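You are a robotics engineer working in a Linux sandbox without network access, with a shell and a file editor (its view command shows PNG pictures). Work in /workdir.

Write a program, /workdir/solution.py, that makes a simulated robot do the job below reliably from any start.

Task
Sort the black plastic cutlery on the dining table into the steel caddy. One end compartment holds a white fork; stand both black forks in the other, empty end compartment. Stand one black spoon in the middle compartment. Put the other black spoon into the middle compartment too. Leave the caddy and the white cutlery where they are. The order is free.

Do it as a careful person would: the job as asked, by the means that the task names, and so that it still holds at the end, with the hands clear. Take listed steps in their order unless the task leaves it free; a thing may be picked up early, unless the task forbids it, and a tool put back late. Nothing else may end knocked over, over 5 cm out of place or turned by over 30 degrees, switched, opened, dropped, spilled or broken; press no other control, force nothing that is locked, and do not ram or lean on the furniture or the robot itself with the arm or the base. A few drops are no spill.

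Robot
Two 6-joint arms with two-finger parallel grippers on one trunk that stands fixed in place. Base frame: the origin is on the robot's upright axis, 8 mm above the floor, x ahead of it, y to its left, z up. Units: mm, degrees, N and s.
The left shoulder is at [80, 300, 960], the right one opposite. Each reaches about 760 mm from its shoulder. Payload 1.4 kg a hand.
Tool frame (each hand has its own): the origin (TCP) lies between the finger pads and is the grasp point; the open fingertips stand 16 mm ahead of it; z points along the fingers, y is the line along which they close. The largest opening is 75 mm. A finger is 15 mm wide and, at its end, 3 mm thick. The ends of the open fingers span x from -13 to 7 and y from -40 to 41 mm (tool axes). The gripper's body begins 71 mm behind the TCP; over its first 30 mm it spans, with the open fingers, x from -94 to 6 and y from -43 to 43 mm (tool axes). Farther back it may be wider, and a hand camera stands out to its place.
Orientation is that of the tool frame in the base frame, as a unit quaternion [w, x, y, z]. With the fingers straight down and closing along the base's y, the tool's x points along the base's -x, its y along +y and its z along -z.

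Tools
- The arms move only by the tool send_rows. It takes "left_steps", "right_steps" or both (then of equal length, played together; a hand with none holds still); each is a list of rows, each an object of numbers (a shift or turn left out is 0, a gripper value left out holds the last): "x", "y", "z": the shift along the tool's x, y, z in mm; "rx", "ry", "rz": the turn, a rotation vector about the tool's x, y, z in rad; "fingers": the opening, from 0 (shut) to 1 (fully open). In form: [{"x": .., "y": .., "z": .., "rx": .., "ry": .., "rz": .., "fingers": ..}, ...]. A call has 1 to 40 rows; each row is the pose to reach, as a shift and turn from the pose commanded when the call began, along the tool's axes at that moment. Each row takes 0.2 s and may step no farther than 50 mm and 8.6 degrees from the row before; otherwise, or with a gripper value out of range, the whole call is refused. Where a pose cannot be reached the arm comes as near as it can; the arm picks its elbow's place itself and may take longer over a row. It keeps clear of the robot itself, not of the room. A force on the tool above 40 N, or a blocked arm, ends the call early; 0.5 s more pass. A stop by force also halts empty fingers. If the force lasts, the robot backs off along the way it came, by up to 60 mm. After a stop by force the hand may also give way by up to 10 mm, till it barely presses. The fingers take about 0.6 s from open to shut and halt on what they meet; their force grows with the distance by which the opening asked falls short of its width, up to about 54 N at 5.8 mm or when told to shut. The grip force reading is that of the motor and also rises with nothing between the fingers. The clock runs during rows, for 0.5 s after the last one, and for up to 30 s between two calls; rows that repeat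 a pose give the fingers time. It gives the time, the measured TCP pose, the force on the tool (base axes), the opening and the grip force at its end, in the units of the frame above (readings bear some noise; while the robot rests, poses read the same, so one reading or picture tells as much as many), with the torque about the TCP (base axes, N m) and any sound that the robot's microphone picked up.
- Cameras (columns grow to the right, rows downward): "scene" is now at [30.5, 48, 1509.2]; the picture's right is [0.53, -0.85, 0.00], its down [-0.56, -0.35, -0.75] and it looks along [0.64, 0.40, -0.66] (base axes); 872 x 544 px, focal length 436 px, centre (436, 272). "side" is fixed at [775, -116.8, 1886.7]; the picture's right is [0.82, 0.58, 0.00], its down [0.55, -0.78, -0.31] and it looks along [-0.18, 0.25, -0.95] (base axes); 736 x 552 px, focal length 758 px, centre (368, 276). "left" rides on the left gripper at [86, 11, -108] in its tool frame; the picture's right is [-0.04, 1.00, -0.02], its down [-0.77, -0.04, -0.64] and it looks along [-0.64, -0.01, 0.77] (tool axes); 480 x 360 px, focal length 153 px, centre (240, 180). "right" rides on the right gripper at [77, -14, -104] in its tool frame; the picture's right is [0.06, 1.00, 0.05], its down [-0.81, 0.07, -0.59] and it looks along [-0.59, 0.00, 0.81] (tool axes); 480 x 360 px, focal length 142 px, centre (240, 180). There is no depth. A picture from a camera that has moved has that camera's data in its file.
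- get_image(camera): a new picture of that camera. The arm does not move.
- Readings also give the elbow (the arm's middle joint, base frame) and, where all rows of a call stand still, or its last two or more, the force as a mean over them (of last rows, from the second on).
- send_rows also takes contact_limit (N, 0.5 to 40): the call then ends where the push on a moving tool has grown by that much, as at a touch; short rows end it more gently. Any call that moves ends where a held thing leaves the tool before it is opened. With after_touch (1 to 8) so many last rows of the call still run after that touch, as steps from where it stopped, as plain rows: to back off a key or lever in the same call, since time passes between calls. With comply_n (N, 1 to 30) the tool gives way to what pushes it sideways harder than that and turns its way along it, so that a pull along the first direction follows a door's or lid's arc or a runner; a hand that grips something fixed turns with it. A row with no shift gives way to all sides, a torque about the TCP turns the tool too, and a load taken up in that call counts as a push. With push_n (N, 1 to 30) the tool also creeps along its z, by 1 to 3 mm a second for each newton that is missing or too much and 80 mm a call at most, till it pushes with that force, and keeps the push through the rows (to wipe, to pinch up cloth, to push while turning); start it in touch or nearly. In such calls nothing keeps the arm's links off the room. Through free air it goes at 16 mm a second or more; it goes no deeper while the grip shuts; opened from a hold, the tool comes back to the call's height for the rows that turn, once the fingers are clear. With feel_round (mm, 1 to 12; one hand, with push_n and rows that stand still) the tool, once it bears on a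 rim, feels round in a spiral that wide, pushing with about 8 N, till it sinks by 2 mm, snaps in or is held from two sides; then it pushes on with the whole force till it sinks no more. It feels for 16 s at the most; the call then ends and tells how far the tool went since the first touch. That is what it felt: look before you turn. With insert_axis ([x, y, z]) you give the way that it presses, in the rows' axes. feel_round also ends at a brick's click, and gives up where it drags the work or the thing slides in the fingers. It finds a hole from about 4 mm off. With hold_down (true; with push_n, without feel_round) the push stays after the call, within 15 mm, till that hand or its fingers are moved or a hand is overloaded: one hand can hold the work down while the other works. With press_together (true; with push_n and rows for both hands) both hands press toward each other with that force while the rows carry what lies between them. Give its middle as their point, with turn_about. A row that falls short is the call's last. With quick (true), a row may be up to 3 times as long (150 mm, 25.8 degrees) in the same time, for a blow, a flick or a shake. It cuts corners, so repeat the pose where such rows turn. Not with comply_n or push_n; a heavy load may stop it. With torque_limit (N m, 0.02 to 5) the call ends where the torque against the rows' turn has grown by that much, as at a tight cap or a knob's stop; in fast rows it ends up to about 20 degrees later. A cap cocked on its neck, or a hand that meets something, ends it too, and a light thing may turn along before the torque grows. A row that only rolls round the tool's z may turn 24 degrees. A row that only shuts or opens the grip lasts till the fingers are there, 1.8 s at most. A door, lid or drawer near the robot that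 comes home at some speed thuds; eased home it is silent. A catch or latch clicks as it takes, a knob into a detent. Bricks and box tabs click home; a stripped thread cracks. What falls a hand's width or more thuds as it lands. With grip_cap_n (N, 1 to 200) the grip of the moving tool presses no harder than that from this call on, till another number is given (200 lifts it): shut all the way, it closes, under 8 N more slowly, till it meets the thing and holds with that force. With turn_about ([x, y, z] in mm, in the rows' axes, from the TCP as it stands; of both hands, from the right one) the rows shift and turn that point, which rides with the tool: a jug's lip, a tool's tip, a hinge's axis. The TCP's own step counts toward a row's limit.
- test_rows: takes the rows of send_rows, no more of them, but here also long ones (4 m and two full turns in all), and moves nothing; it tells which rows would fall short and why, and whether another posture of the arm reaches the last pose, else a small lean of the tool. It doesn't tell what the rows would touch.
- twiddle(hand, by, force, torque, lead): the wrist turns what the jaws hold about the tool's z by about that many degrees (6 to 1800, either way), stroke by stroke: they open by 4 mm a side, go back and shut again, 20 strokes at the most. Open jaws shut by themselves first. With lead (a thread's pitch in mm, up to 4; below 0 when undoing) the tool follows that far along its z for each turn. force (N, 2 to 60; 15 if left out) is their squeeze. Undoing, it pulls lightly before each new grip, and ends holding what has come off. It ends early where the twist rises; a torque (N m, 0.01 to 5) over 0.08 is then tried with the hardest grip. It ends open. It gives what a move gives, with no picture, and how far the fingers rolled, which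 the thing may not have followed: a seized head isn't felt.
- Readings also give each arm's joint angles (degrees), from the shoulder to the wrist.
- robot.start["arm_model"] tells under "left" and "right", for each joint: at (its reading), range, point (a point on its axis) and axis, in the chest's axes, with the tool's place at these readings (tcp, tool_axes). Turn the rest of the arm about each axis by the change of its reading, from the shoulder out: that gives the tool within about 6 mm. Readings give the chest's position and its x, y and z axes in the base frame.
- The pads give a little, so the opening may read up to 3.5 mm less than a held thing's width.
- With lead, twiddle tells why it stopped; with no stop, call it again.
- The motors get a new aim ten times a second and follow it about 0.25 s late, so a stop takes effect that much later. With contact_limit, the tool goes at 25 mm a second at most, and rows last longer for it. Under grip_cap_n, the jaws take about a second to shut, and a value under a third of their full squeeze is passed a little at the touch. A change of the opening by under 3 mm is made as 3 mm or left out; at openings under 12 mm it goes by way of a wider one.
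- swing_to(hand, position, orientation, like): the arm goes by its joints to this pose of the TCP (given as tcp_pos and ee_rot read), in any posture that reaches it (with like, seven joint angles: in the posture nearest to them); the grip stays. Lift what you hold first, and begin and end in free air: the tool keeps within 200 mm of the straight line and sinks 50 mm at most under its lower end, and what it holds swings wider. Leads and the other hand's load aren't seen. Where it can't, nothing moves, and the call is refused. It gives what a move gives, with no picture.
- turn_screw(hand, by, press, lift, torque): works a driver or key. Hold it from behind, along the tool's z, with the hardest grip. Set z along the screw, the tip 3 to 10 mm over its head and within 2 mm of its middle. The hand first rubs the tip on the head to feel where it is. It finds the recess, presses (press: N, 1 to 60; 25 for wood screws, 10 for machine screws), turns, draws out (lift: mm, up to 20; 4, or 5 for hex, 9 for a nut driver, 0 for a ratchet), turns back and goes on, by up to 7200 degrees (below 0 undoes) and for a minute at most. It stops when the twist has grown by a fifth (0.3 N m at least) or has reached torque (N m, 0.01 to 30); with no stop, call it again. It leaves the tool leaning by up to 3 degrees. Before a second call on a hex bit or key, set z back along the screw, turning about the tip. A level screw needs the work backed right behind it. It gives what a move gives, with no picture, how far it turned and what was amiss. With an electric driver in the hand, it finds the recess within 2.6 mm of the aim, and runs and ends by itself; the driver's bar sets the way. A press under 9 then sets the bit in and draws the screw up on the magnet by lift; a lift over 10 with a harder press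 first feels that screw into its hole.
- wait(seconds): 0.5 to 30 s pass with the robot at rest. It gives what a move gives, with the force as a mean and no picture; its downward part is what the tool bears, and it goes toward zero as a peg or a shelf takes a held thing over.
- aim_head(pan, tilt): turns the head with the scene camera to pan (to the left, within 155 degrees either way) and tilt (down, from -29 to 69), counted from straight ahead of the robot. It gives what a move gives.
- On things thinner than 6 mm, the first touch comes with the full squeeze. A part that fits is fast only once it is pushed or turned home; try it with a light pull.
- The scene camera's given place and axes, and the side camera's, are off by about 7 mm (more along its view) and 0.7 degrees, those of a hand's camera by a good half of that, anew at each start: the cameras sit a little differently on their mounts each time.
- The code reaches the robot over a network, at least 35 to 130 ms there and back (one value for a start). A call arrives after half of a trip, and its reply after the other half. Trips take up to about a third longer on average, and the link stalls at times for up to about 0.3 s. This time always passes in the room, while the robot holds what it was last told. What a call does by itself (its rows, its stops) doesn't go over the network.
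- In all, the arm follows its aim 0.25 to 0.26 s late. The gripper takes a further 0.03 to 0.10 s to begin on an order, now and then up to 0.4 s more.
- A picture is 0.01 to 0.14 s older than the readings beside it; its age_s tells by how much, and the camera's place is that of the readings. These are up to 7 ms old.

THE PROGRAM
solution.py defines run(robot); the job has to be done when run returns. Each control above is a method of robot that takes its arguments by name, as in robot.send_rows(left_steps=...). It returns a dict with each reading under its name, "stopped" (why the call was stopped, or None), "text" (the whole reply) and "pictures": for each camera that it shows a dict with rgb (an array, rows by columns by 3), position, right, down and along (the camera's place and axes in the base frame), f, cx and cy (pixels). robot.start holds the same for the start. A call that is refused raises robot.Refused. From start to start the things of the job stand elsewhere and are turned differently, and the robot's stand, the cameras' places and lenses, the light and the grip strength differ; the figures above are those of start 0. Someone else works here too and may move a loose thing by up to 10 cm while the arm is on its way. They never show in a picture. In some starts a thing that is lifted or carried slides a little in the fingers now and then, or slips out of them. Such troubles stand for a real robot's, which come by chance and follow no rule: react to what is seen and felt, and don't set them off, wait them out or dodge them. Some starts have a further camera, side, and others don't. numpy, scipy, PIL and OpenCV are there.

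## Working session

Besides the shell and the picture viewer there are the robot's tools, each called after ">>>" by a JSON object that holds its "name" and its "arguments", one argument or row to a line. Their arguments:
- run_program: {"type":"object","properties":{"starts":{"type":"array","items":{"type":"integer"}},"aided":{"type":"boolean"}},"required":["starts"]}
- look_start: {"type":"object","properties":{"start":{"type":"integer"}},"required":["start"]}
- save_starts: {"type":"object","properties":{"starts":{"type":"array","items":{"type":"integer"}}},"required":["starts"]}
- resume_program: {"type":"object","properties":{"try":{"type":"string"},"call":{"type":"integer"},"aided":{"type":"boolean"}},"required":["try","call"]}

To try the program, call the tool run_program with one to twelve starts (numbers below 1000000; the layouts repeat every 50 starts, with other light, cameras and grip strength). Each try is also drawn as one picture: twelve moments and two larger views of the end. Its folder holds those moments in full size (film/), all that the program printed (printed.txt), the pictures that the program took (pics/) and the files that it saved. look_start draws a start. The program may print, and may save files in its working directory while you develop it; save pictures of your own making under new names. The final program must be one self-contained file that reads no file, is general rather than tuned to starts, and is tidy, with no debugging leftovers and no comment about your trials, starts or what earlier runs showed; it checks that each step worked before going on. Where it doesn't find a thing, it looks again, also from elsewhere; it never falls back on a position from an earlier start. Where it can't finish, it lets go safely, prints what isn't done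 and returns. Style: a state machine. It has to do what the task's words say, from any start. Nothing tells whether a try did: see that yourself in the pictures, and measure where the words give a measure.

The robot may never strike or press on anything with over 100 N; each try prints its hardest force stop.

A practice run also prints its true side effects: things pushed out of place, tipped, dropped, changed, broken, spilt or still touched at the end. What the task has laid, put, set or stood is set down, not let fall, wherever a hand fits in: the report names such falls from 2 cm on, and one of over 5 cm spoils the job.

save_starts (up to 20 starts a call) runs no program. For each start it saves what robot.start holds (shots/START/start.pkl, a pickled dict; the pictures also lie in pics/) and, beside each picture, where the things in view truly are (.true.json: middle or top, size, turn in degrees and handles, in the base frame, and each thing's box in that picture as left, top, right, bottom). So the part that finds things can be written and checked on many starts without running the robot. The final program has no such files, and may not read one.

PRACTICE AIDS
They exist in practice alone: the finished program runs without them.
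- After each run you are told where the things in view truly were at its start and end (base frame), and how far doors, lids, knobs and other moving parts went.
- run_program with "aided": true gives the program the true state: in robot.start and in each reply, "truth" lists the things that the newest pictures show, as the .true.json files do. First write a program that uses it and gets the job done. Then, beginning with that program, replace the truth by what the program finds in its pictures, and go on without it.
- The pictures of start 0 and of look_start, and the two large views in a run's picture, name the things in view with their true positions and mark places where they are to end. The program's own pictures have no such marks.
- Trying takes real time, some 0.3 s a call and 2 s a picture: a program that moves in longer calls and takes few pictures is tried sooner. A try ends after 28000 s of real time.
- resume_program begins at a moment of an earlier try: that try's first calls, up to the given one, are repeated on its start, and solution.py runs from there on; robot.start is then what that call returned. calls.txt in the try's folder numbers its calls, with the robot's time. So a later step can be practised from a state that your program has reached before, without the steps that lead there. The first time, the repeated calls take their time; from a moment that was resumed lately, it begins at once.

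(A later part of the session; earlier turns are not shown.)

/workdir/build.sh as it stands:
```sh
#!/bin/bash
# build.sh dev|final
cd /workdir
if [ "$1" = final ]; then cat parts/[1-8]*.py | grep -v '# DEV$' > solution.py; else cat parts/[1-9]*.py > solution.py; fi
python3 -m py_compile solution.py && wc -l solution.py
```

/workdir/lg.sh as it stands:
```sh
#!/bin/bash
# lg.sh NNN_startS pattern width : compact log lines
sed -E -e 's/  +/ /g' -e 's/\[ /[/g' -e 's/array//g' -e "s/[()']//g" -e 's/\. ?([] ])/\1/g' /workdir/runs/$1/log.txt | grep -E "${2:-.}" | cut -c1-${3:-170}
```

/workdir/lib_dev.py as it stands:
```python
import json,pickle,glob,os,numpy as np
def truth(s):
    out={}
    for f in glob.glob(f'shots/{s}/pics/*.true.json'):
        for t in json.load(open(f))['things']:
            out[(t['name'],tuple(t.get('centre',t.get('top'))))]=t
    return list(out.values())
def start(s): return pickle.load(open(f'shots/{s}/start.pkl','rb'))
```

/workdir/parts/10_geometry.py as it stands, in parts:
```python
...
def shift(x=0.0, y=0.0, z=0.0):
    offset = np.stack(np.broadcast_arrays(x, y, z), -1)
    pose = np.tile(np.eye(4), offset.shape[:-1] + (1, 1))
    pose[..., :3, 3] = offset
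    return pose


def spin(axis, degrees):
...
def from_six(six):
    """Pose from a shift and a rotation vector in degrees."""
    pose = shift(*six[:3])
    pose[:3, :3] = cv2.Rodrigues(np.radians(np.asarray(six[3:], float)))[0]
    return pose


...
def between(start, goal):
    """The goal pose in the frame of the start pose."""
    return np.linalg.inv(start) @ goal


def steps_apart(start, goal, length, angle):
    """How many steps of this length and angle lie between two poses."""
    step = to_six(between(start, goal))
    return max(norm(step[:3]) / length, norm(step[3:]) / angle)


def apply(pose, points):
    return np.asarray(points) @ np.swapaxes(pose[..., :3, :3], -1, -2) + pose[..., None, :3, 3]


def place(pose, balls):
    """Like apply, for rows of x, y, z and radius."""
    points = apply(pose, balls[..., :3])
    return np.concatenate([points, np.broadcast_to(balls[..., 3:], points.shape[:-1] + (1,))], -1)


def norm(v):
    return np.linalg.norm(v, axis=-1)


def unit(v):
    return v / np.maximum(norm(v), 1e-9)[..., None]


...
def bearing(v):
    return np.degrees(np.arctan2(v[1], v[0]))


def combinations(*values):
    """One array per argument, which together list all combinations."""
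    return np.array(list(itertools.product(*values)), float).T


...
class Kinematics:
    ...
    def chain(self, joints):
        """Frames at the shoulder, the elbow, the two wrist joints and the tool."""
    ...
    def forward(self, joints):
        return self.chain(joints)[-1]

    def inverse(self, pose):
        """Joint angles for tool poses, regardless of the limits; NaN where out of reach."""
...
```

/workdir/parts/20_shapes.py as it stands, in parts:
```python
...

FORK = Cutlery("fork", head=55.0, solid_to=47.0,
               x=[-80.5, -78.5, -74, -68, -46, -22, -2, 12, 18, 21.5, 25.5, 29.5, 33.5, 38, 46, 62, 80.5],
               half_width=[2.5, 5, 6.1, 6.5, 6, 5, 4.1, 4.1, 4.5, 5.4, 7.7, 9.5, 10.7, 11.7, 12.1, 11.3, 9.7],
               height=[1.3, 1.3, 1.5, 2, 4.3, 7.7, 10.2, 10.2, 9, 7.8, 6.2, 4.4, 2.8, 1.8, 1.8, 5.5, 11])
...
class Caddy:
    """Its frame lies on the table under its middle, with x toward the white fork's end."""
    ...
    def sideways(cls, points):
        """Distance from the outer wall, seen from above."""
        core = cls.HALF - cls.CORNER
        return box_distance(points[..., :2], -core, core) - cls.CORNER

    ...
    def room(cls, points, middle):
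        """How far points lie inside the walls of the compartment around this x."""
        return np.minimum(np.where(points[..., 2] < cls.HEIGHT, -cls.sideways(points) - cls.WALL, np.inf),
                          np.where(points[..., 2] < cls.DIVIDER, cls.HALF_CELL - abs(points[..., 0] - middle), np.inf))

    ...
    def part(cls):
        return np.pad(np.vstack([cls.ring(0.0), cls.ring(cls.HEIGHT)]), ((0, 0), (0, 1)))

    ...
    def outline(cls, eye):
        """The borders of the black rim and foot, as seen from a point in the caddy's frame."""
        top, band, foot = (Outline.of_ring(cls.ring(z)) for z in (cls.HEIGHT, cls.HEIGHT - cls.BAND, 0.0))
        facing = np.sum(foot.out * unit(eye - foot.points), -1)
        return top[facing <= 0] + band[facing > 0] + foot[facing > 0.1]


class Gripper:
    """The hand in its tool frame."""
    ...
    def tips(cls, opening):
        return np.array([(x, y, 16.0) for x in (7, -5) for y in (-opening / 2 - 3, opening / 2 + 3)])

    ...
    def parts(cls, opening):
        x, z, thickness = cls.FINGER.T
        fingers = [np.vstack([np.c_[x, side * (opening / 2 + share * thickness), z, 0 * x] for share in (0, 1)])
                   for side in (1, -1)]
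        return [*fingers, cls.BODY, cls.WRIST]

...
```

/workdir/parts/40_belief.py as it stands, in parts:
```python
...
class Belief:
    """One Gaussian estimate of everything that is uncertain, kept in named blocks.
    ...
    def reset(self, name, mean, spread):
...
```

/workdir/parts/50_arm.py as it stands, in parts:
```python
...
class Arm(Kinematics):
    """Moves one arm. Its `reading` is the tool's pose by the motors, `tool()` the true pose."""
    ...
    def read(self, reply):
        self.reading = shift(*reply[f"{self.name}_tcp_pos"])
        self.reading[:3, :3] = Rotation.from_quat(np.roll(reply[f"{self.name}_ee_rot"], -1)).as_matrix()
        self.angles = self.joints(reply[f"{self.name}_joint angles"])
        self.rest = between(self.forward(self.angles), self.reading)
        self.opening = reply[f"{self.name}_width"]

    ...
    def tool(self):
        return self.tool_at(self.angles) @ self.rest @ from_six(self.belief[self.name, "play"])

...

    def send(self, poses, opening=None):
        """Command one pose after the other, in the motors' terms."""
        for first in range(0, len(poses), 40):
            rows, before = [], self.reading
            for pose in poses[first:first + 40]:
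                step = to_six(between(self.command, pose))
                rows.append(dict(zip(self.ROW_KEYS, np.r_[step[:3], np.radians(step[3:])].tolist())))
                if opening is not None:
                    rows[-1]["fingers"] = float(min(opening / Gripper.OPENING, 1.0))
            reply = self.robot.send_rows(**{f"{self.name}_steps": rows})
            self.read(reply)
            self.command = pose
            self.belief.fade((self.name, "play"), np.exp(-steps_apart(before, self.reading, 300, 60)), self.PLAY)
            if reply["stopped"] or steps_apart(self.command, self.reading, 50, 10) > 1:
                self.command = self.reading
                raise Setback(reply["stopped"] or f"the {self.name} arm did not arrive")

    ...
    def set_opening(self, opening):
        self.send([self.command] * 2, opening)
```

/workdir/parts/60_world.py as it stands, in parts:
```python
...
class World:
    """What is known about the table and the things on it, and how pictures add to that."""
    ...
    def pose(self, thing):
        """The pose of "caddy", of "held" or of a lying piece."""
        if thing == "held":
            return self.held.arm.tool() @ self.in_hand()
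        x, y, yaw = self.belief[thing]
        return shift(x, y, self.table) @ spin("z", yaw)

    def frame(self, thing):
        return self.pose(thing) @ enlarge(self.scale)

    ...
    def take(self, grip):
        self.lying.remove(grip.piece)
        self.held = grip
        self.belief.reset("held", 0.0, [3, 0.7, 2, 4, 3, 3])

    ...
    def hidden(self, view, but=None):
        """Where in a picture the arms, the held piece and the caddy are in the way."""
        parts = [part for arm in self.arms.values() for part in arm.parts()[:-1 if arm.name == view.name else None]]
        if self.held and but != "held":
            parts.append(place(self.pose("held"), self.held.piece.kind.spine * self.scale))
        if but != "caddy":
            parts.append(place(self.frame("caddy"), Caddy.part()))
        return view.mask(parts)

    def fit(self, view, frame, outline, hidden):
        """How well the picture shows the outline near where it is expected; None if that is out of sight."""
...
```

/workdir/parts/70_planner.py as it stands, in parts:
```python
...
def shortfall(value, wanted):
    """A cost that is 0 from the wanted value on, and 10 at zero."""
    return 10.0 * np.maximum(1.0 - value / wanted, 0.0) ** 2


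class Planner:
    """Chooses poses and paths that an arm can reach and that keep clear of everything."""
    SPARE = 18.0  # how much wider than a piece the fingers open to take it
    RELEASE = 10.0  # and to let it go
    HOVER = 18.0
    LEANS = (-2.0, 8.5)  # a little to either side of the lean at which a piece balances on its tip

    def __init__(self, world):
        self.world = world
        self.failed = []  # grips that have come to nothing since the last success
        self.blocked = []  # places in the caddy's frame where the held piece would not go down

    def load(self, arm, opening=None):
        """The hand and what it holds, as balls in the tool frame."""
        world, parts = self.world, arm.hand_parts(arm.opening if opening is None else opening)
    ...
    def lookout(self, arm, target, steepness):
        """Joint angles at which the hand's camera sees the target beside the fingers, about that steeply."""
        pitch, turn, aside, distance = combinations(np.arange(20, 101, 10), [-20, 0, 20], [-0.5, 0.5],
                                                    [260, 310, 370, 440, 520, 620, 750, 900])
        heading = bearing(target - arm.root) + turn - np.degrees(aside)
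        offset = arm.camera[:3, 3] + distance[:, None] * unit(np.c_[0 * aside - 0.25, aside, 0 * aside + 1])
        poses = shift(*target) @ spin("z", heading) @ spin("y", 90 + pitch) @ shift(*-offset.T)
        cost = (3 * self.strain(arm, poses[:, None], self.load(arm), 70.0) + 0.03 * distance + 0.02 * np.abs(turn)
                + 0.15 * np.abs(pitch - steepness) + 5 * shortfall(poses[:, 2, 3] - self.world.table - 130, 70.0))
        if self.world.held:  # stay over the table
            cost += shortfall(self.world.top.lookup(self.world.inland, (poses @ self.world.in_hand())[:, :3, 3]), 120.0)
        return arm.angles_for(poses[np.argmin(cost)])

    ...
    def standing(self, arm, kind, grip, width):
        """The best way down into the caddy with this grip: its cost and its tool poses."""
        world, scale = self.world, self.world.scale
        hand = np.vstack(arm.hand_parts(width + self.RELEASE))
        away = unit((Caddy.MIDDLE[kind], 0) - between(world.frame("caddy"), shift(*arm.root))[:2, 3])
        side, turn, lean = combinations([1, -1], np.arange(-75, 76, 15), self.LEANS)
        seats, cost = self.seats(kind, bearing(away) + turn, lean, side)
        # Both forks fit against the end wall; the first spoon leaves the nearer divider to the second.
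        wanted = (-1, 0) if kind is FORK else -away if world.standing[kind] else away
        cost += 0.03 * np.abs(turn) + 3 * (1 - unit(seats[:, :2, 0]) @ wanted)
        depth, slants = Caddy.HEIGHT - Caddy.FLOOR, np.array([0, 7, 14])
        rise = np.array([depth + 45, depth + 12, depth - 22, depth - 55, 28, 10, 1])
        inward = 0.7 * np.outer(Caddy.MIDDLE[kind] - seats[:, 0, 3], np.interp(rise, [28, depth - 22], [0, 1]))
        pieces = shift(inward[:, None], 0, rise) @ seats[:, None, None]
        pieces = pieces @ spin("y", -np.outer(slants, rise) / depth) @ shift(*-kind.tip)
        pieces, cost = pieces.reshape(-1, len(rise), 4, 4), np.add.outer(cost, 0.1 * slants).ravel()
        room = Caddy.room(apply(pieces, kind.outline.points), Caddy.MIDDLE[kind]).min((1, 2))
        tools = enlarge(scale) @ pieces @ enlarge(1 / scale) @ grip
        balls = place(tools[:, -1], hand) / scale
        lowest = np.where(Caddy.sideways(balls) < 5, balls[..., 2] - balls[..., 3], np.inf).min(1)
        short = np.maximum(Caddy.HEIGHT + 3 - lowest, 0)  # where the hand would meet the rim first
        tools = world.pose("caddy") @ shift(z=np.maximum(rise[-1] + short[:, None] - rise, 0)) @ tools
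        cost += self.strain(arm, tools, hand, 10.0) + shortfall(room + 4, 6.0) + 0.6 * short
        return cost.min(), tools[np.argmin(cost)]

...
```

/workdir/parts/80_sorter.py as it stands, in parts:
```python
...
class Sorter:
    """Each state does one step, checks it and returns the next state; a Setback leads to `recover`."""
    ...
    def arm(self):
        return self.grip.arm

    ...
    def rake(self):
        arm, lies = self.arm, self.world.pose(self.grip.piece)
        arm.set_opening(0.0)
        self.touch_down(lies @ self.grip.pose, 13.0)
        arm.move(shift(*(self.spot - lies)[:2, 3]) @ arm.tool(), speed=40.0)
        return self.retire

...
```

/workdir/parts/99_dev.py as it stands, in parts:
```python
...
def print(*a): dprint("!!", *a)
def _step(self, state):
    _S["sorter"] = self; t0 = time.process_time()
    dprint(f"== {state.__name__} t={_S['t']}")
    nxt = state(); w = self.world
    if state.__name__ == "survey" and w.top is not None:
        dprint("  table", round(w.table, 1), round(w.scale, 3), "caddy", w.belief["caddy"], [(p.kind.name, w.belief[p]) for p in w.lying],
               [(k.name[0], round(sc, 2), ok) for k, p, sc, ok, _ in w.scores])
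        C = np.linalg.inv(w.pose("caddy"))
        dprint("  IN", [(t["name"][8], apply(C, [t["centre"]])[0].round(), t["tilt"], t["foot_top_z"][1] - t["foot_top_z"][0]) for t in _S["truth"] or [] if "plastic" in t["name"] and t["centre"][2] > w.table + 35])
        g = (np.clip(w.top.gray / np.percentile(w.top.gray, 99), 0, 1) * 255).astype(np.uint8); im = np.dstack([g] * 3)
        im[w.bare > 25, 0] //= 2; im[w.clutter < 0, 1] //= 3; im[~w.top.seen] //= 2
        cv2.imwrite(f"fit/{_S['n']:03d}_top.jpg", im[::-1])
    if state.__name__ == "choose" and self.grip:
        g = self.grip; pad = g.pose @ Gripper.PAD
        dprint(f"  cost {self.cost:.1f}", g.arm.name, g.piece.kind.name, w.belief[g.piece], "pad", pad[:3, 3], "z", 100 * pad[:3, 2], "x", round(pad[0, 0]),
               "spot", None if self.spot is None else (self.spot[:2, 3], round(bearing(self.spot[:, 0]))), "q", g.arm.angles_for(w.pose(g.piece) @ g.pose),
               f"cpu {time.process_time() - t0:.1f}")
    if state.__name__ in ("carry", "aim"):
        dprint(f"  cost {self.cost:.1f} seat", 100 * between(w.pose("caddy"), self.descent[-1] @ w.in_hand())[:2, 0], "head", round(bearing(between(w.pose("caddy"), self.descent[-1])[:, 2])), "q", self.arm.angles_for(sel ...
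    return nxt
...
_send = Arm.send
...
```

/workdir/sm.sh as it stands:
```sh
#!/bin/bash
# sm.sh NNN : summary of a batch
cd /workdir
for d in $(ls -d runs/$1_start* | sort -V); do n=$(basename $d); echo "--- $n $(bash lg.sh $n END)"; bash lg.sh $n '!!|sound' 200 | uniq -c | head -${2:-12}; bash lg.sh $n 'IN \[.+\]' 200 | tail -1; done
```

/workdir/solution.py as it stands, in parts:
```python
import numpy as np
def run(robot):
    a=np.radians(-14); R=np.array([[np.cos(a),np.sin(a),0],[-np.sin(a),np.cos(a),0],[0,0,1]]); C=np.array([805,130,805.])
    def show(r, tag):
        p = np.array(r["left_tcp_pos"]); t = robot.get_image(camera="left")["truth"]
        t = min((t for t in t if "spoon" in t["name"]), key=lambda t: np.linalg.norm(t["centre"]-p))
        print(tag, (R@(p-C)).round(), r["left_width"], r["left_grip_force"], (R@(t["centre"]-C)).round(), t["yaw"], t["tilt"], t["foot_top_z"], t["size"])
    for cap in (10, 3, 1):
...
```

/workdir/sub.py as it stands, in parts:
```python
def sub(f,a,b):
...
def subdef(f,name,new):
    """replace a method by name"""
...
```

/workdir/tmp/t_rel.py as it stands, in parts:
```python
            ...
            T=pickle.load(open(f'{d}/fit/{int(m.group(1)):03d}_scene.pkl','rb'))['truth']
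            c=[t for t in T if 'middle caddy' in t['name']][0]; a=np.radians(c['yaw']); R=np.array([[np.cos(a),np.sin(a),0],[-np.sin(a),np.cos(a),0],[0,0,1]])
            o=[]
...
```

View /workdir/tmp/m.png

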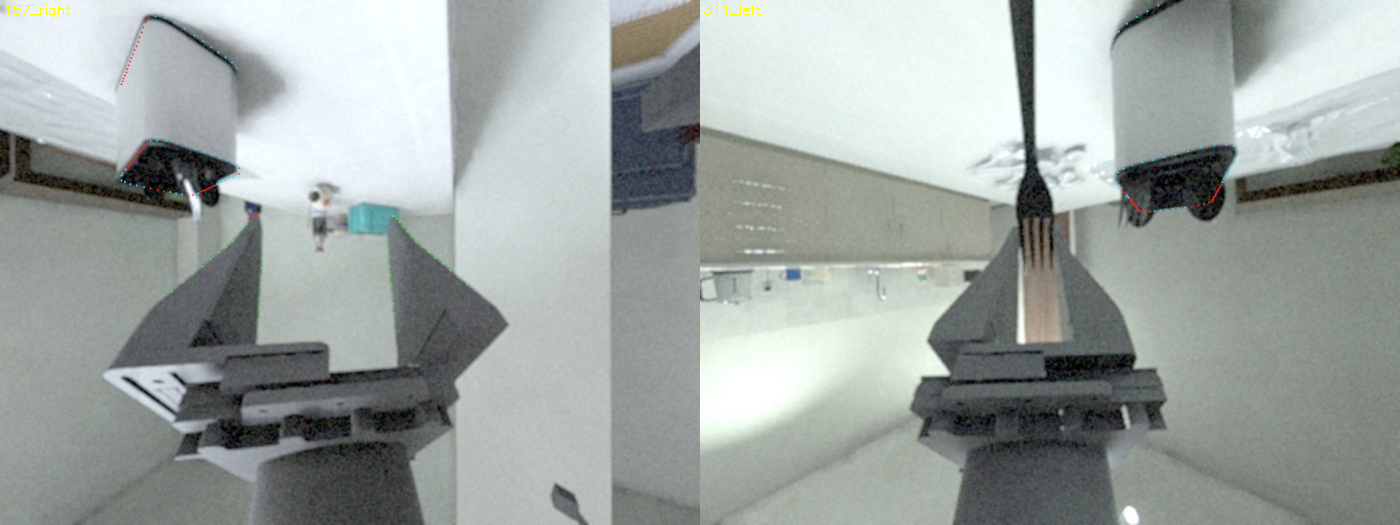

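```bash
cd /workdir && python3 - <<'E'
from sub import *
sub(H,'head=55.0, solid_to','head=48.5, solid_to')
sub(H,'band[facing > 0] + foot[facing > 0.1]','band[facing > 0.15] + foot[facing > 0.2]')
sub(A,'''    def send(self, poses, opening=None):''','''    def send(self, poses, opening=None, **options):''')
sub(A,'''send_rows(**{f"{self.name}_steps": rows})''','''send_rows(**{f"{self.name}_steps": rows}, **options)''')
sub(A,'''        self.send([self.command] * 2, opening)
''','''        self.send([self.command] * 2, opening)

    def pinch(self):
        """Shut gently, so that a light piece does not shoot away, and only then firmly."""
        for force in (7.0, 30.0):
            self.send([self.command] * 2, 0.0, grip_cap_n=force)
''')
sub(S,'''        arm.set_opening(0.0)
        world.take(grip)''','''        arm.pinch()
        world.take(grip)''')
sub(W,'''        if but != "caddy":
            parts.append(place(self.frame("caddy"), Caddy.part()))
''','''        if but != "caddy":
            parts.append(place(self.frame("caddy"), Caddy.part()))
        for head in itertools.chain(*self.standing.values()):
            parts.append(place(self.frame("caddy"), np.array([(*side, z, 5) for side in head for z in (128, 160)])))
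''')
sub(P,'''    LEANS = (-2.0, 8.5)  # a little to either side of the lean at which a piece balances on its tip
''','')
subdef(P,'seats','''
    def seats(self, kind, heading, side):
        """Poses in the caddy's frame, at scale 1, of a piece that stands in a near corner of its compartment.

        They are given for the tip of the handle. Its own bend tips the piece toward the hand, against the wall;
        with more lean it would slide on the smooth floor. The cost prefers free corners, met squarely.
        """
        middle, others = Caddy.MIDDLE[kind], self.world.standing[kind]
        poses = shift(middle, 0, Caddy.FLOOR) @ spin("z", heading) @ spin("x", -3 * side) @ spin("y", -91.0)
        edges = kind.side(np.array([Caddy.DIVIDER, Caddy.HEIGHT]) - Caddy.FLOOR - kind.end - 2)
        touching = apply(poses, np.vstack([edges, edges * [1, -1, 1]]) - kind.tip)
        shifts = combinations(np.arange(-20, 21, 1.0), np.arange(-28, 29, 1.0), [0]).T
        fits = Caddy.room(touching[:, None] + shifts[:, None], middle).min(-1) > 0.5
        corner = spin("z", heading + 135 * side)[:, :3, 0]
        poses[:, :3, 3] += shifts[np.argmax(np.where(fits, corner @ shifts.T, -np.inf), 1)]
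        cost = 12 * np.sin(np.radians(2 * heading)) ** 2
        for head in others:
            cost += 5 * shortfall(norm(poses[:, :2, 3] - head.mean(0)), 40.0)
        for point in self.blocked:
            cost += 3 * shortfall(norm(poses[:, :2, 3] - point), 25.0)
        return poses, cost
''')
sub(P,'''        away = unit((Caddy.MIDDLE[kind], 0) - between(world.frame("caddy"), shift(*arm.root))[:2, 3])
        side, turn, lean = combinations([1, -1], np.arange(-75, 76, 15), self.LEANS)
        seats, cost = self.seats(kind, bearing(away) + turn, lean, side)
        # Both forks fit against the end wall; the first spoon leaves the nearer divider to the second.
        wanted = (-1, 0) if kind is FORK else -away if world.standing[kind] else away
        cost += 0.03 * np.abs(turn) + 3 * (1 - unit(seats[:, :2, 0]) @ wanted)
''','''        away = bearing((Caddy.MIDDLE[kind], 0) - between(world.frame("caddy"), shift(*arm.root))[:2, 3])
        side, turn = combinations([1, -1], np.arange(-70, 71, 10))
        seats, cost = self.seats(kind, round(away, -1) + turn, side)
        cost += 0.03 * np.abs(turn)
''')
sub(P,'shortfall(room + 4, 6.0)','shortfall(room + 6, 6.0)')
sub(P,'''        if self.world.held:  # stay over the table
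''','''        cost += 2 * shortfall(norm(poses[:, :3, 3] - arm.tool()[:3, 3]), 150.0)  # a new view tells more
        if self.world.held:  # stay over the table
''')
sub(D,'''[(t["name"][8], apply(C, [t["centre"]])[0].round(), t["tilt"], t["foot_top_z"][1] - t["foot_top_z"][0])''','''[(t["name"][8], apply(C, [t["centre"]])[0].round(), t["tilt"], round(t["foot_top_z"][1] - t["foot_top_z"][0] - t["size"][0]))''')
E
sed -i "s/c=\[t for t in T if 'middle caddy' in t\['name'\]\]\[0\]; a=np.radians(c\['yaw'\]);/c=dict([t for t in T if 'left caddy' in t['name']][0]); a=np.radians(c['yaw']); c['top']=np.array(c['top'])+57.5*c['size'][1]\/78*np.array([np.cos(a),np.sin(a),0]);/; /^print(T\[0\])/d" tmp/t_rel.py
python3 tmp/t_plan.py 0 1 3 8 16 && bash build.sh dev
```

```text
0 [sL:47 r708>521 x51 t-45 r0] sL:3(3) [fL:20 r587>497 x5 t-0 r-18] fL:2(1) [DRAG fR:36 r674>547 x2 t-23 r40] [fR:26 r547>565 x5 t-35 r0] fL:2(1) 7s
1 sL:4(2) fL:7(1) [fL:16 r436>389 x5 t-10 r0] fL:2(2) 5s
3 sR:4(2) [DRAG sR:60 r713>568 x6 t-0 r-56] sR:17(4) fR:2(2) fR:4(2) 6s
8 sL:11(3) [sL:18 r562>496 x5 t-0 r-10] sL:3(3) fR:8(2) [fR:14 r373>398 x5 t-0 r0] fR:2(2) 11s
16 sR:11(2) [sR:15 r452>445 x5 t-0 r0] sR:2(2) [fR:16 r441>427 x-33 t-0 r0] fR:1(1) [fR:14 r417>385 x5 t-0 r0] fR:1(1) 8s
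1470 solution.py
```

>>> {"name": "run_program", "arguments": {
  "starts": [20,5,8,9,10,11,12,14],
  "aided": true
}}

```text
start 20: the program crashed; ended at 37 s after 20 calls; force stops 0; side effects: none; picture: runs/020_start20/film.png
truly, at the start (base frame, mm): plastic fork middle [664.0, 27.0, 811.0], turned -173.0 degrees; left caddy compartment top [744.0, 145.0, 815.0], turned -14.0 degrees; plastic fork middle [530.0, 109.0, 811.0], turned -178.0 degrees; plastic spoon middle [732.0, 320.0, 811.0], turned 168.0 degrees; middle caddy compartment top [805.0, 130.0, 815.0], turned -14.0 degrees; plastic spoon middle [483.0, 275.0, 811.0], turned -83.0 degrees; plastic fork middle [794.0, -183.0, 811.0], turned 94.0 degrees; cutlery caddy middle [805.0, 130.0, 871.0], turned -14.0 degrees; plastic fork middle [811.0, -156.0, 809.0], turned 97.0 degrees
truly, at the end (base frame, mm): plastic fork middle [664.0, 27.0, 811.0], turned -173.0 degrees; left caddy compartment top [744.0, 145.0, 815.0], turned -14.0 degrees; plastic fork middle [530.0, 109.0, 811.0], turned -178.0 degrees; plastic spoon middle [732.0, 320.0, 811.0], turned 168.0 degrees; middle caddy compartment top [805.0, 130.0, 815.0], turned -14.0 degrees; plastic spoon middle [483.0, 275.0, 811.0], turned -83.0 degrees; cutlery caddy middle [805.0, 130.0, 871.0], turned -14.0 degrees; plastic fork middle [870.0, 137.0, 899.0], turned 77.0 degrees
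Traceback (most recent call last):
  File "solution.py", line 1469, in run
    try: s.run()
         ~~~~~^^
  File "solution.py", line 1118, in run
    state = self.step(state)  # DEV
  File "solution.py", line 1393, in _step
    nxt = state(); w = self.world
  File "solution.py", line 1187, in grasp
    arm.pinch()
    ~~~~~~~~~^^
  File "solution.py", line 682, in pinch
    self.send([self.command] * 2, 0.0, grip_cap_n=force)
    ~~~~~~~~~^^^^^^^^^^^^^^^^^^^^^^^^^^^^^^^^^^^^^^^^^^^
TypeError: send() got an unexpected keyword argument 'grip_cap_n'

start 5: the program crashed; ended at 37 s after 20 calls; force stops 0; side effects: none; picture: runs/020_start5/film.png
truly, at the start (base frame, mm): plastic fork middle [611.0, -15.0, 827.0], turned 37.0 degrees; left caddy compartment top [767.0, 192.0, 831.0], turned 14.0 degrees; plastic fork middle [631.0, 122.0, 827.0], turned 16.0 degrees; plastic spoon middle [620.0, 256.0, 827.0], turned 165.0 degrees; middle caddy compartment top [829.0, 207.0, 831.0], turned 14.0 degrees; plastic spoon middle [568.0, 189.0, 827.0], turned -15.0 degrees; cutlery caddy middle [829.0, 207.0, 889.0], turned 14.0 degrees
truly, at the end (base frame, mm): plastic fork middle [611.0, -15.0, 827.0], turned 37.0 degrees; left caddy compartment top [767.0, 192.0, 831.0], turned 14.0 degrees; plastic fork middle [631.0, 122.0, 827.0], turned 16.0 degrees; plastic spoon middle [620.0, 256.0, 827.0], turned 165.0 degrees; middle caddy compartment top [829.0, 207.0, 831.0], turned 14.0 degrees; plastic spoon middle [568.0, 189.0, 827.0], turned -15.0 degrees; cutlery caddy middle [829.0, 207.0, 889.0], turned 14.0 degrees; plastic fork middle [885.0, 245.0, 917.0], turned 104.0 degrees; plastic spoon middle [901.0, -27.0, 827.0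], turned 104.0 degrees; plastic fork middle [824.0, -84.0, 825.0], turned 97.0 degrees; plastic fork middle [841.0, -78.0, 833.0], turned 69.0 degrees; plastic fork middle [855.0, -74.0, 827.0], turned 91.0 degrees; plastic spoon middle [889.0, -76.0, 832.0], turned 115.0 degrees; plastic fork middle [807.0, -112.0, 827.0], turned 94.0 degrees; plastic spoon middle [852.0, -115.0, 833.0], turned 70.0 degrees
Traceback (most recent call last):
  File "solution.py", line 1469, in run
    try: s.run()
         ~~~~~^^
  File "solution.py", line 1118, in run
    state = self.step(state)  # DEV
  File "solution.py", line 1393, in _step
    nxt = state(); w = self.world
  File "solution.py", line 1187, in grasp
    arm.pinch()
    ~~~~~~~~~^^
  File "solution.py", line 682, in pinch
    self.send([self.command] * 2, 0.0, grip_cap_n=force)
    ~~~~~~~~~^^^^^^^^^^^^^^^^^^^^^^^^^^^^^^^^^^^^^^^^^^^
TypeError: send() got an unexpected keyword argument 'grip_cap_n'

start 8: the program crashed; ended at 41 s after 19 calls; force stops 0; side effects: none; picture: runs/020_start8/film.png
truly, at the start (base frame, mm): plastic fork middle [459.0, -221.0, 743.0], turned 145.0 degrees; left caddy compartment top [564.0, -111.0, 747.0], turned -7.0 degrees; plastic fork middle [387.0, -119.0, 743.0], turned -19.0 degrees; plastic spoon middle [573.0, 65.0, 743.0], turned -118.0 degrees; plastic spoon middle [426.0, 138.0, 743.0], turned 112.0 degrees; plastic fork middle [555.0, -389.0, 743.0], turned 86.0 degrees; plastic fork middle [575.0, -366.0, 741.0], turned 87.0 degrees; plastic fork middle [590.0, -363.0, 749.0], turned 60.0 degrees; plastic spoon middle [595.0, -398.0, 749.0], turned 61.0 degrees; plastic fork middle [603.0, -362.0, 743.0], turned 82.0 degrees; plastic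 spoon middle [633.0, -368.0, 748.0], turned 107.0 degrees; plastic spoon middle [650.0, -326.0, 743.0], turned 96.0 degrees; plastic fork middle [628.0, -426.0, 743.0], turned 93.0 degrees; cutlery caddy middle [626.0, -118.0, 802.0], turned -7.0 degrees; plastic fork middle [649.0, -432.0, 747.0], turned 74.0 degrees; plastic fork middle [667.0, -418.0, 751.0], turned 44.0 degrees
truly, at the end (base frame, mm): plastic fork middle [459.0, -221.0, 743.0], turned 145.0 degrees; left caddy compartment top [564.0, -111.0, 747.0], turned -7.0 degrees; plastic fork middle [387.0, -119.0, 743.0], turned -19.0 degrees; plastic spoon middle [573.0, 65.0, 743.0], turned -118.0 degrees; plastic spoon middle [426.0, 138.0, 743.0], turned 112.0 degrees; small flowered vase middle [707.0, 286.0, 771.0], turned -17.0 degrees; cutlery caddy middle [626.0, -118.0, 802.0], turned -7.0 degrees; plastic fork middle [684.0, -103.0, 829.0], turned 84.0 degrees; soy sauce bottle middle [778.0, 390.0, 833.0], turned 4.0 degrees
Traceback (most recent call last):
  File "solution.py", line 1469, in run
    try: s.run()
         ~~~~~^^
  File "solution.py", line 1118, in run
    state = self.step(state)  # DEV
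  File "solution.py", line 1393, in _step
    nxt = state(); w = self.world
  File "solution.py", line 1187, in grasp
    arm.pinch()
    ~~~~~~~~~^^
  File "solution.py", line 682, in pinch
    self.send([self.command] * 2, 0.0, grip_cap_n=force)
    ~~~~~~~~~^^^^^^^^^^^^^^^^^^^^^^^^^^^^^^^^^^^^^^^^^^^
TypeError: send() got an unexpected keyword argument 'grip_cap_n'

start 9: the program crashed; ended at 65 s after 31 calls; force stops 0; side effects: none; picture: runs/020_start9/film.png
truly, at the start (base frame, mm): plastic fork middle [363.0, -225.0, 742.0], turned -15.0 degrees; left caddy compartment top [530.0, -18.0, 746.0], turned -10.0 degrees; plastic fork middle [360.0, -79.0, 742.0], turned -4.0 degrees; plastic spoon middle [586.0, 106.0, 742.0], turned -142.0 degrees; middle caddy compartment top [587.0, -29.0, 746.0], turned -10.0 degrees; plastic spoon middle [374.0, 153.0, 742.0], turned 73.0 degrees; plastic fork middle [547.0, -301.0, 742.0], turned 88.0 degrees; plastic fork middle [565.0, -278.0, 740.0], turned 90.0 degrees; plastic fork middle [581.0, -274.0, 747.0], turned 62.0 degrees; plastic spoon middle [586.0, -308.0, 748.0], turned 63.0 degrees; plastic fork middle [594.0, -273.0, 742.0], turned 84.0 degrees; plastic spoon middle [623.0, -278.0, 746.0], turned 109.0 degrees; plastic fork middle [620.0, -335.0, 742.0], turned 95.0 degrees; plastic fork middle [644.0, -340.0, 745.0], turned 73.0 degrees; plastic spoon middle [639.0, -236.0, 742.0], turned 98.0 degrees; plastic fork middle [658.0, -326.0, 749.0], turned 46.0 degrees
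truly, at the end (base frame, mm): plastic fork middle [363.0, -225.0, 742.0], turned -15.0 degrees; left caddy compartment top [530.0, -18.0, 746.0], turned -10.0 degrees; plastic fork middle [360.0, -79.0, 742.0], turned -4.0 degrees; plastic spoon middle [586.0, 106.0, 742.0], turned -142.0 degrees; middle caddy compartment top [587.0, -29.0, 746.0], turned -10.0 degrees; plastic spoon middle [336.0, 104.0, 742.0], turned 72.0 degrees; cutlery caddy middle [587.0, -29.0, 798.0], turned -10.0 degrees; plastic fork middle [645.0, -18.0, 823.0], turned 81.0 degrees; small flowered vase middle [674.0, 373.0, 770.0], turned -15.0 degrees
Traceback (most recent call last):
  File "solution.py", line 1469, in run
    try: s.run()
         ~~~~~^^
  File "solution.py", line 1118, in run
    state = self.step(state)  # DEV
  File "solution.py", line 1393, in _step
    nxt = state(); w = self.world
  File "solution.py", line 1187, in grasp
    arm.pinch()
    ~~~~~~~~~^^
  File "solution.py", line 682, in pinch
    self.send([self.command] * 2, 0.0, grip_cap_n=force)
    ~~~~~~~~~^^^^^^^^^^^^^^^^^^^^^^^^^^^^^^^^^^^^^^^^^^^
TypeError: send() got an unexpected keyword argument 'grip_cap_n'

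start 10: the program crashed; ended at 40 s after 20 calls; force stops 0; side effects: none; picture: runs/020_start10/film.png
truly, at the start (base frame, mm): plastic fork middle [347.0, -67.0, 729.0], turned -135.0 degrees; left caddy compartment top [525.0, 91.0, 733.0], turned 6.0 degrees; plastic fork middle [381.0, 41.0, 729.0], turned -12.0 degrees; plastic spoon middle [412.0, 161.0, 729.0], turned -98.0 degrees; middle caddy compartment top [585.0, 98.0, 733.0], turned 6.0 degrees; plastic spoon middle [288.0, 219.0, 729.0], turned 68.0 degrees; plastic fork middle [577.0, -178.0, 729.0], turned 99.0 degrees; plastic fork middle [592.0, -152.0, 727.0], turned 101.0 degrees; cutlery caddy middle [585.0, 98.0, 787.0], turned 6.0 degrees; plastic fork middle [605.0, -146.0, 735.0], turned 73.0 degrees; plastic spoon middle [617.0, -178.0, 735.0], turned 74.0 degrees; plastic fork middle [638.0, 125.0, 813.0], turned 97.0 degrees; small flowered vase middle [573.0, 504.0, 756.0], turned -4.0 degrees; plastic fork middle [617.0, -141.0, 729.0], turned 95.0 degrees; plastic fork middle [655.0, -197.0, 729.0], turned 106.0 degrees; plastic spoon middle [648.0, -141.0, 734.0], turned 120.0 degrees
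truly, at the end (base frame, mm): plastic fork middle [347.0, -67.0, 729.0], turned -135.0 degrees; left caddy compartment top [525.0, 91.0, 733.0], turned 6.0 degrees; plastic fork middle [381.0, 41.0, 729.0], turned -12.0 degrees; plastic spoon middle [412.0, 161.0, 729.0], turned -98.0 degrees; middle caddy compartment top [585.0, 98.0, 733.0], turned 6.0 degrees; plastic spoon middle [288.0, 219.0, 729.0], turned 68.0 degrees; cutlery caddy middle [585.0, 98.0, 787.0], turned 6.0 degrees; small flowered vase middle [573.0, 504.0, 756.0], turned -4.0 degrees; plastic fork middle [638.0, 125.0, 813.0], turned 97.0 degrees
Traceback (most recent call last):
  File "solution.py", line 1469, in run
    try: s.run()
         ~~~~~^^
  File "solution.py", line 1118, in run
    state = self.step(state)  # DEV
  File "solution.py", line 1393, in _step
    nxt = state(); w = self.world
  File "solution.py", line 1187, in grasp
    arm.pinch()
    ~~~~~~~~~^^
  File "solution.py", line 682, in pinch
    self.send([self.command] * 2, 0.0, grip_cap_n=force)
    ~~~~~~~~~^^^^^^^^^^^^^^^^^^^^^^^^^^^^^^^^^^^^^^^^^^^
TypeError: send() got an unexpected keyword argument 'grip_cap_n'

start 11: the program crashed; ended at 42 s after 21 calls; force stops 0; side effects: none; picture: runs/020_start11/film.png
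truly, at the start (base frame, mm): plastic fork middle [370.0, -167.0, 751.0], turned 133.0 degrees; left caddy compartment top [514.0, -24.0, 755.0], turned 5.0 degrees; plastic fork middle [371.0, -75.0, 751.0], turned -6.0 degrees; plastic spoon middle [480.0, 209.0, 751.0], turned 102.0 degrees; middle caddy compartment top [568.0, -19.0, 755.0], turned 5.0 degrees; plastic spoon middle [331.0, 146.0, 751.0], turned -83.0 degrees; plastic fork middle [515.0, -298.0, 751.0], turned 86.0 degrees; plastic fork middle [534.0, -275.0, 749.0], turned 88.0 degrees; plastic fork middle [550.0, -272.0, 756.0], turned 60.0 degrees; plastic spoon middle [554.0, -307.0, 755.0], turned 61.0 degrees; plastic fork middle [563.0, -271.0, 751.0], turned 82.0 degrees; plastic spoon middle [592.0, -277.0, 756.0], turned 107.0 degrees; plastic fork middle [588.0, -335.0, 751.0], turned 93.0 degrees; plastic fork middle [612.0, -341.0, 753.0], turned 71.0 degrees; plastic spoon middle [610.0, -235.0, 751.0], turned 96.0 degrees; plastic fork middle [628.0, -328.0, 758.0], turned 43.0 degrees
truly, at the end (base frame, mm): plastic fork middle [370.0, -167.0, 751.0], turned 133.0 degrees; left caddy compartment top [514.0, -24.0, 755.0], turned 5.0 degrees; plastic fork middle [371.0, -75.0, 751.0], turned -6.0 degrees; plastic spoon middle [480.0, 209.0, 751.0], turned 102.0 degrees; middle caddy compartment top [568.0, -19.0, 755.0], turned 5.0 degrees; plastic spoon middle [331.0, 146.0, 751.0], turned -83.0 degrees; small flowered vase middle [668.0, 380.0, 780.0], turned -17.0 degrees; cutlery caddy middle [568.0, -19.0, 803.0], turned 5.0 degrees; plastic fork middle [623.0, 6.0, 828.0], turned 99.0 degrees; soy sauce bottle middle [697.0, 532.0, 842.0], turned -26.0 degrees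; plastic spoon middle [815.0, 54.0, 754.0], turned 159.0 degrees; plastic spoon middle [820.0, 50.0, 757.0], turned -170.0 degrees; plastic fork middle [822.0, 83.0, 751.0], turned 171.0 degrees; lid middle [697.0, 532.0, 934.0], turned -26.0 degrees; plastic fork middle [836.0, 75.0, 758.0], turned 6.0 degrees; plastic fork middle [819.0, 34.0, 751.0], turned 176.0 degrees
Traceback (most recent call last):
  File "solution.py", line 1469, in run
    try: s.run()
         ~~~~~^^
  File "solution.py", line 1118, in run
    state = self.step(state)  # DEV
  File "solution.py", line 1393, in _step
    nxt = state(); w = self.world
  File "solution.py", line 1187, in grasp
    arm.pinch()
    ~~~~~~~~~^^
  File "solution.py", line 682, in pinch
    self.send([self.command] * 2, 0.0, grip_cap_n=force)
    ~~~~~~~~~^^^^^^^^^^^^^^^^^^^^^^^^^^^^^^^^^^^^^^^^^^^
TypeError: send() got an unexpected keyword argument 'grip_cap_n'

start 12: the program crashed; ended at 41 s after 19 calls; force stops 0; side effects: none; picture: runs/020_start12/film.png
truly, at the start (base frame, mm): plastic fork middle [347.0, -161.0, 711.0], turned 40.0 degrees; left caddy compartment top [479.0, 36.0, 715.0], turned -3.0 degrees; plastic fork middle [299.0, -40.0, 711.0], turned 15.0 degrees; plastic spoon middle [347.0, 175.0, 711.0], turned 78.0 degrees; middle caddy compartment top [532.0, 33.0, 715.0], turned -3.0 degrees; plastic spoon middle [255.0, 242.0, 711.0], turned -100.0 degrees; cutlery caddy middle [532.0, 33.0, 762.0], turned -3.0 degrees; plastic fork middle [586.0, 50.0, 785.0], turned 91.0 degrees; plastic fork middle [507.0, -229.0, 710.0], turned 93.0 degrees; plastic fork middle [491.0, -252.0, 711.0], turned 90.0 degrees; plastic fork middle [522.0, -224.0, 716.0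], turned 65.0 degrees; plastic fork middle [535.0, -222.0, 711.0], turned 87.0 degrees; plastic spoon middle [529.0, -257.0, 716.0], turned 66.0 degrees; plastic spoon middle [563.0, -226.0, 716.0], turned 111.0 degrees; plastic spoon middle [576.0, -185.0, 711.0], turned 100.0 degrees
truly, at the end (base frame, mm): plastic fork middle [347.0, -161.0, 711.0], turned 40.0 degrees; left caddy compartment top [479.0, 36.0, 715.0], turned -3.0 degrees; plastic fork middle [299.0, -40.0, 711.0], turned 15.0 degrees; plastic spoon middle [347.0, 175.0, 711.0], turned 78.0 degrees; middle caddy compartment top [532.0, 33.0, 715.0], turned -3.0 degrees; plastic spoon middle [255.0, 242.0, 711.0], turned -100.0 degrees; cutlery caddy middle [532.0, 33.0, 762.0], turned -3.0 degrees; plastic fork middle [586.0, 50.0, 785.0], turned 91.0 degrees; small flowered vase middle [584.0, 406.0, 739.0], turned -12.0 degrees
Traceback (most recent call last):
  File "solution.py", line 1469, in run
    try: s.run()
         ~~~~~^^
  File "solution.py", line 1118, in run
    state = self.step(state)  # DEV
  File "solution.py", line 1393, in _step
    nxt = state(); w = self.world
  File "solution.py", line 1187, in grasp
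    arm.pinch()
    ~~~~~~~~~^^
  File "solution.py", line 682, in pinch
    self.send([self.command] * 2, 0.0, grip_cap_n=force)
    ~~~~~~~~~^^^^^^^^^^^^^^^^^^^^^^^^^^^^^^^^^^^^^^^^^^^
TypeError: send() got an unexpected keyword argument 'grip_cap_n'

start 14: the program crashed; ended at 41 s after 20 calls; force stops 0; side effects: none; picture: runs/020_start14/film.png
truly, at the start (base frame, mm): plastic fork middle [342.0, -114.0, 731.0], turned -49.0 degrees; left caddy compartment top [477.0, 96.0, 734.0], turned 7.0 degrees; plastic fork middle [350.0, 68.0, 731.0], turned -91.0 degrees; plastic spoon middle [409.0, 321.0, 731.0], turned -171.0 degrees; middle caddy compartment top [535.0, 103.0, 734.0], turned 7.0 degrees; plastic spoon middle [270.0, 239.0, 731.0], turned 138.0 degrees; plastic fork middle [529.0, -169.0, 731.0], turned 99.0 degrees; plastic fork middle [542.0, -144.0, 729.0], turned 101.0 degrees; plastic fork middle [587.0, 130.0, 812.0], turned 97.0 degrees; cutlery caddy middle [535.0, 103.0, 787.0], turned 7.0 degrees; plastic fork middle [556.0, -138.0, 736.0], turned 73.0 degrees; plastic spoon middle [568.0, -169.0, 736.0], turned 74.0 degrees; small flowered vase middle [521.0, 504.0, 758.0], turned -3.0 degrees; plastic fork middle [606.0, -188.0, 731.0], turned 107.0 degrees; plastic fork middle [568.0, -133.0, 731.0], turned 96.0 degrees; plastic fork middle [630.0, -189.0, 734.0], turned 84.0 degrees
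truly, at the end (base frame, mm): plastic fork middle [342.0, -114.0, 731.0], turned -49.0 degrees; left caddy compartment top [477.0, 96.0, 734.0], turned 7.0 degrees; plastic fork middle [350.0, 68.0, 731.0], turned -91.0 degrees; plastic spoon middle [409.0, 321.0, 731.0], turned -171.0 degrees; middle caddy compartment top [535.0, 103.0, 734.0], turned 7.0 degrees; plastic spoon middle [270.0, 239.0, 731.0], turned 138.0 degrees; small flowered vase middle [521.0, 504.0, 758.0], turned -3.0 degrees; cutlery caddy middle [535.0, 103.0, 787.0], turned 7.0 degrees; plastic fork middle [587.0, 130.0, 812.0], turned 97.0 degrees; plastic spoon middle [733.0, 229.0, 738.0], turned 173.0 degrees; plastic spoon middle [737.0, 230.0, 743.0], turned -161.0 degrees; plastic fork middle [733.0, 259.0, 731.0], turned -176.0 degrees; soy sauce bottle middle [582.0, 615.0, 818.0], turned -21.0 degrees; plastic fork middle [748.0, 251.0, 742.0], turned 19.0 degrees; plastic fork middle [740.0, 213.0, 735.0], turned -170.0 degrees; plastic spoon middle [751.0, 237.0, 731.0], turned 9.0 degrees
Traceback (most recent call last):
  File "solution.py", line 1469, in run
    try: s.run()
         ~~~~~^^
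  File "solution.py", line 1118, in run
    state = self.step(state)  # DEV
  File "solution.py", line 1393, in _step
    nxt = state(); w = self.world
  File "solution.py", line 1187, in grasp
    arm.pinch()
    ~~~~~~~~~^^
  File "solution.py", line 682, in pinch
    self.send([self.command] * 2, 0.0, grip_cap_n=force)
    ~~~~~~~~~^^^^^^^^^^^^^^^^^^^^^^^^^^^^^^^^^^^^^^^^^^^
TypeError: send() got an unexpected keyword argument 'grip_cap_n'
```

```bash
cd /workdir && bash sm.sh 020
```

```text
--- 020_start5 END cpu 10 grasps 1 setbacks 0
--- 020_start8 END cpu 13 grasps 1 setbacks 0
--- 020_start9 END cpu 17 grasps 2 setbacks 1
      1 !! approach: the spoon is not where it was
--- 020_start10 END cpu 10 grasps 1 setbacks 0
--- 020_start11 END cpu 11 grasps 1 setbacks 0
--- 020_start12 END cpu 10 grasps 1 setbacks 0
--- 020_start14 END cpu 13 grasps 1 setbacks 0
--- 020_start20 END cpu 8 grasps 1 setbacks 0
```

```bash
cd /workdir && python3 - <<'E'
from sub import *
sub(D,'''def send(self, poses, opening=None):
    try: _send(self, poses, opening)''','''def send(self, poses, opening=None, **kw):
    try: _send(self, poses, opening, **kw)''')
E
cat > mock.py <<'E'
"""python3 mock.py START TROUBLE_RATE [SEED]: runs solution.py (dev or final) against a kinematic stand-in with faked sight."""
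import sys, os; sys.path[:0] = ['/workdir']
from lib_dev import *
s, rate = int(sys.argv[1]), float(sys.argv[2]); rng = np.random.default_rng(int(sys.argv[3]) if len(sys.argv) > 3 else 0)
d = start(s); T = truth(s); os.makedirs(f'/tmp/mock{s}', exist_ok=True); os.chdir(f'/tmp/mock{s}')
import builtins
exec(compile(open('/workdir/solution.py').read(), '/workdir/solution.py', 'exec'))
l = [t for t in T if 'left caddy' in t['name']][0]; sc = l['size'][1] / 78; Z = l['top'][2] - 9.5 * sc
M = dict(pieces=None, w=None, calls=0)
class Robot:
    class Refused(Exception): pass
    def __init__(r):
        r.start = d; r.now = {k: v for k, v in d.items() if k != 'pictures'}; r.now['stopped'] = None
        r.k = {h: Arm(r, h, Belief()) for h in ('left', 'right')}; r.cmd = {h: a.reading for h, a in r.k.items()}
    def get_image(r, camera): return d
    def aim_head(r, pan, tilt): return r.now
    def wait(r, seconds): return r.now
    def send_rows(r, grip_cap_n=None, **kw):
        (key, rows), = kw.items(); h = key[:-6]; k = r.k[h]; last = r.cmd[h]; w = M['w']; M['calls'] += 1; assert 0 < len(rows) <= 40 and M['calls'] < 3000
        for row in rows:
            assert all(np.isfinite(v) for v in row.values())
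            p = r.cmd[h] @ from_six([row['x'], row['y'], row['z'], *np.degrees([row['rx'], row['ry'], row['rz']])])
            if steps_apart(last, p, 50, 8.6) > 1: raise r.Refused('row too long')
            last = p
        r.cmd[h] = p; r.now['stopped'] = None
        if 'fingers' in row: r.now[h + '_width'] = 75 * row['fingers'] or (24.0 if grip_cap_n else 0.0)
        if rng.random() < rate:
            r.now['stopped'] = 'mock stop'
            if w and w.held and rng.random() < .5: r.now[h + '_width'] = 0.0
        p = shift(z=max(0, Z - apply(p, Gripper.tips(r.now[h + '_width']))[:, 2].min())) @ p
        q = k.inverse(p)
        if np.isnan(q).any(): return r.now
        p = k.forward(q.clip(k.low - 15 * (np.arange(6) == 2), k.high))
        if r.now['stopped']: r.cmd[h] = p
        r.now.update({h + '_tcp_pos': p[:3, 3].tolist(), h + '_ee_rot': np.roll(Rotation.from_matrix(p[:3, :3]).as_quat(), 1).tolist(),
                      h + '_joint angles': [k.sign * q[0], q[1], 0, q[2], q[3], k.sign * q[4] + 90, k.sign * q[5]]})
        return r.now
_lp, _lc, _fit, _let, _take = World.locate_pieces, World.locate_caddy, Belief.fit, Sorter.let_go, World.take
def lc(w, view):
    if M['w'] is None: w.belief.reset('table', [Z, sc], [.5, .002]); M['w'] = w
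    return _lc(w, view) if view.name == 'scene' else rng.random() > rate
def lp(w, view):
    if M['pieces'] is None:
        M['top'] = _lp(w, view); M['pieces'] = {p: w.belief[p].copy() for p in w.lying}; M['n'] = len(w.lying)
    w.lying = list(M['pieces'])
    for p, v in M['pieces'].items(): w.belief.reset(p, v, [1, 1, 1])
    return M['top']
def let(S):
    w = S.world; P = w.pose('held')
    if P[2, 0] > .8 and Caddy.sideways(between(w.frame('caddy'), P)[:3, 3]) < 0: del M['pieces'][S.grip.piece]
    else: M['pieces'][S.grip.piece] = [*P[:2, 3], bearing(P[:, 0])]
    _let(S)
_rake = Sorter.rake
def rake(S):
    M['pieces'][S.grip.piece][:2] = S.spot[:2, 3]; return _rake(S)
World.locate_pieces, World.locate_caddy, Sorter.let_go, Sorter.rake = lp, lc, let, rake
Belief.fit = lambda b, *a: _fit(b, *a) if M['pieces'] is None else 0.9 * (rng.random() > rate)
if hasattr(World, 'sees_head'): World.sees_head = lambda *a: rng.random() > rate
run(Robot())
builtins.print(s, 'calls', M['calls'], 'seen', M['n'], 'left', len(M['pieces']), 'held', M['w'].held is not None)
E
bash build.sh dev; (python3 mock.py 0 0 & python3 mock.py 3 0.03 & python3 mock.py 16 0.05 & python3 mock.py 8 0.1 & wait) 2>&1 | tail -30
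```

```text
1470 solution.py
3 calls 208 seen 4 left 0 held False
0 calls 255 seen 3 left 0 held False
16 calls 309 seen 4 left 0 held False
8 calls 164 seen 4 left 3 held False
```

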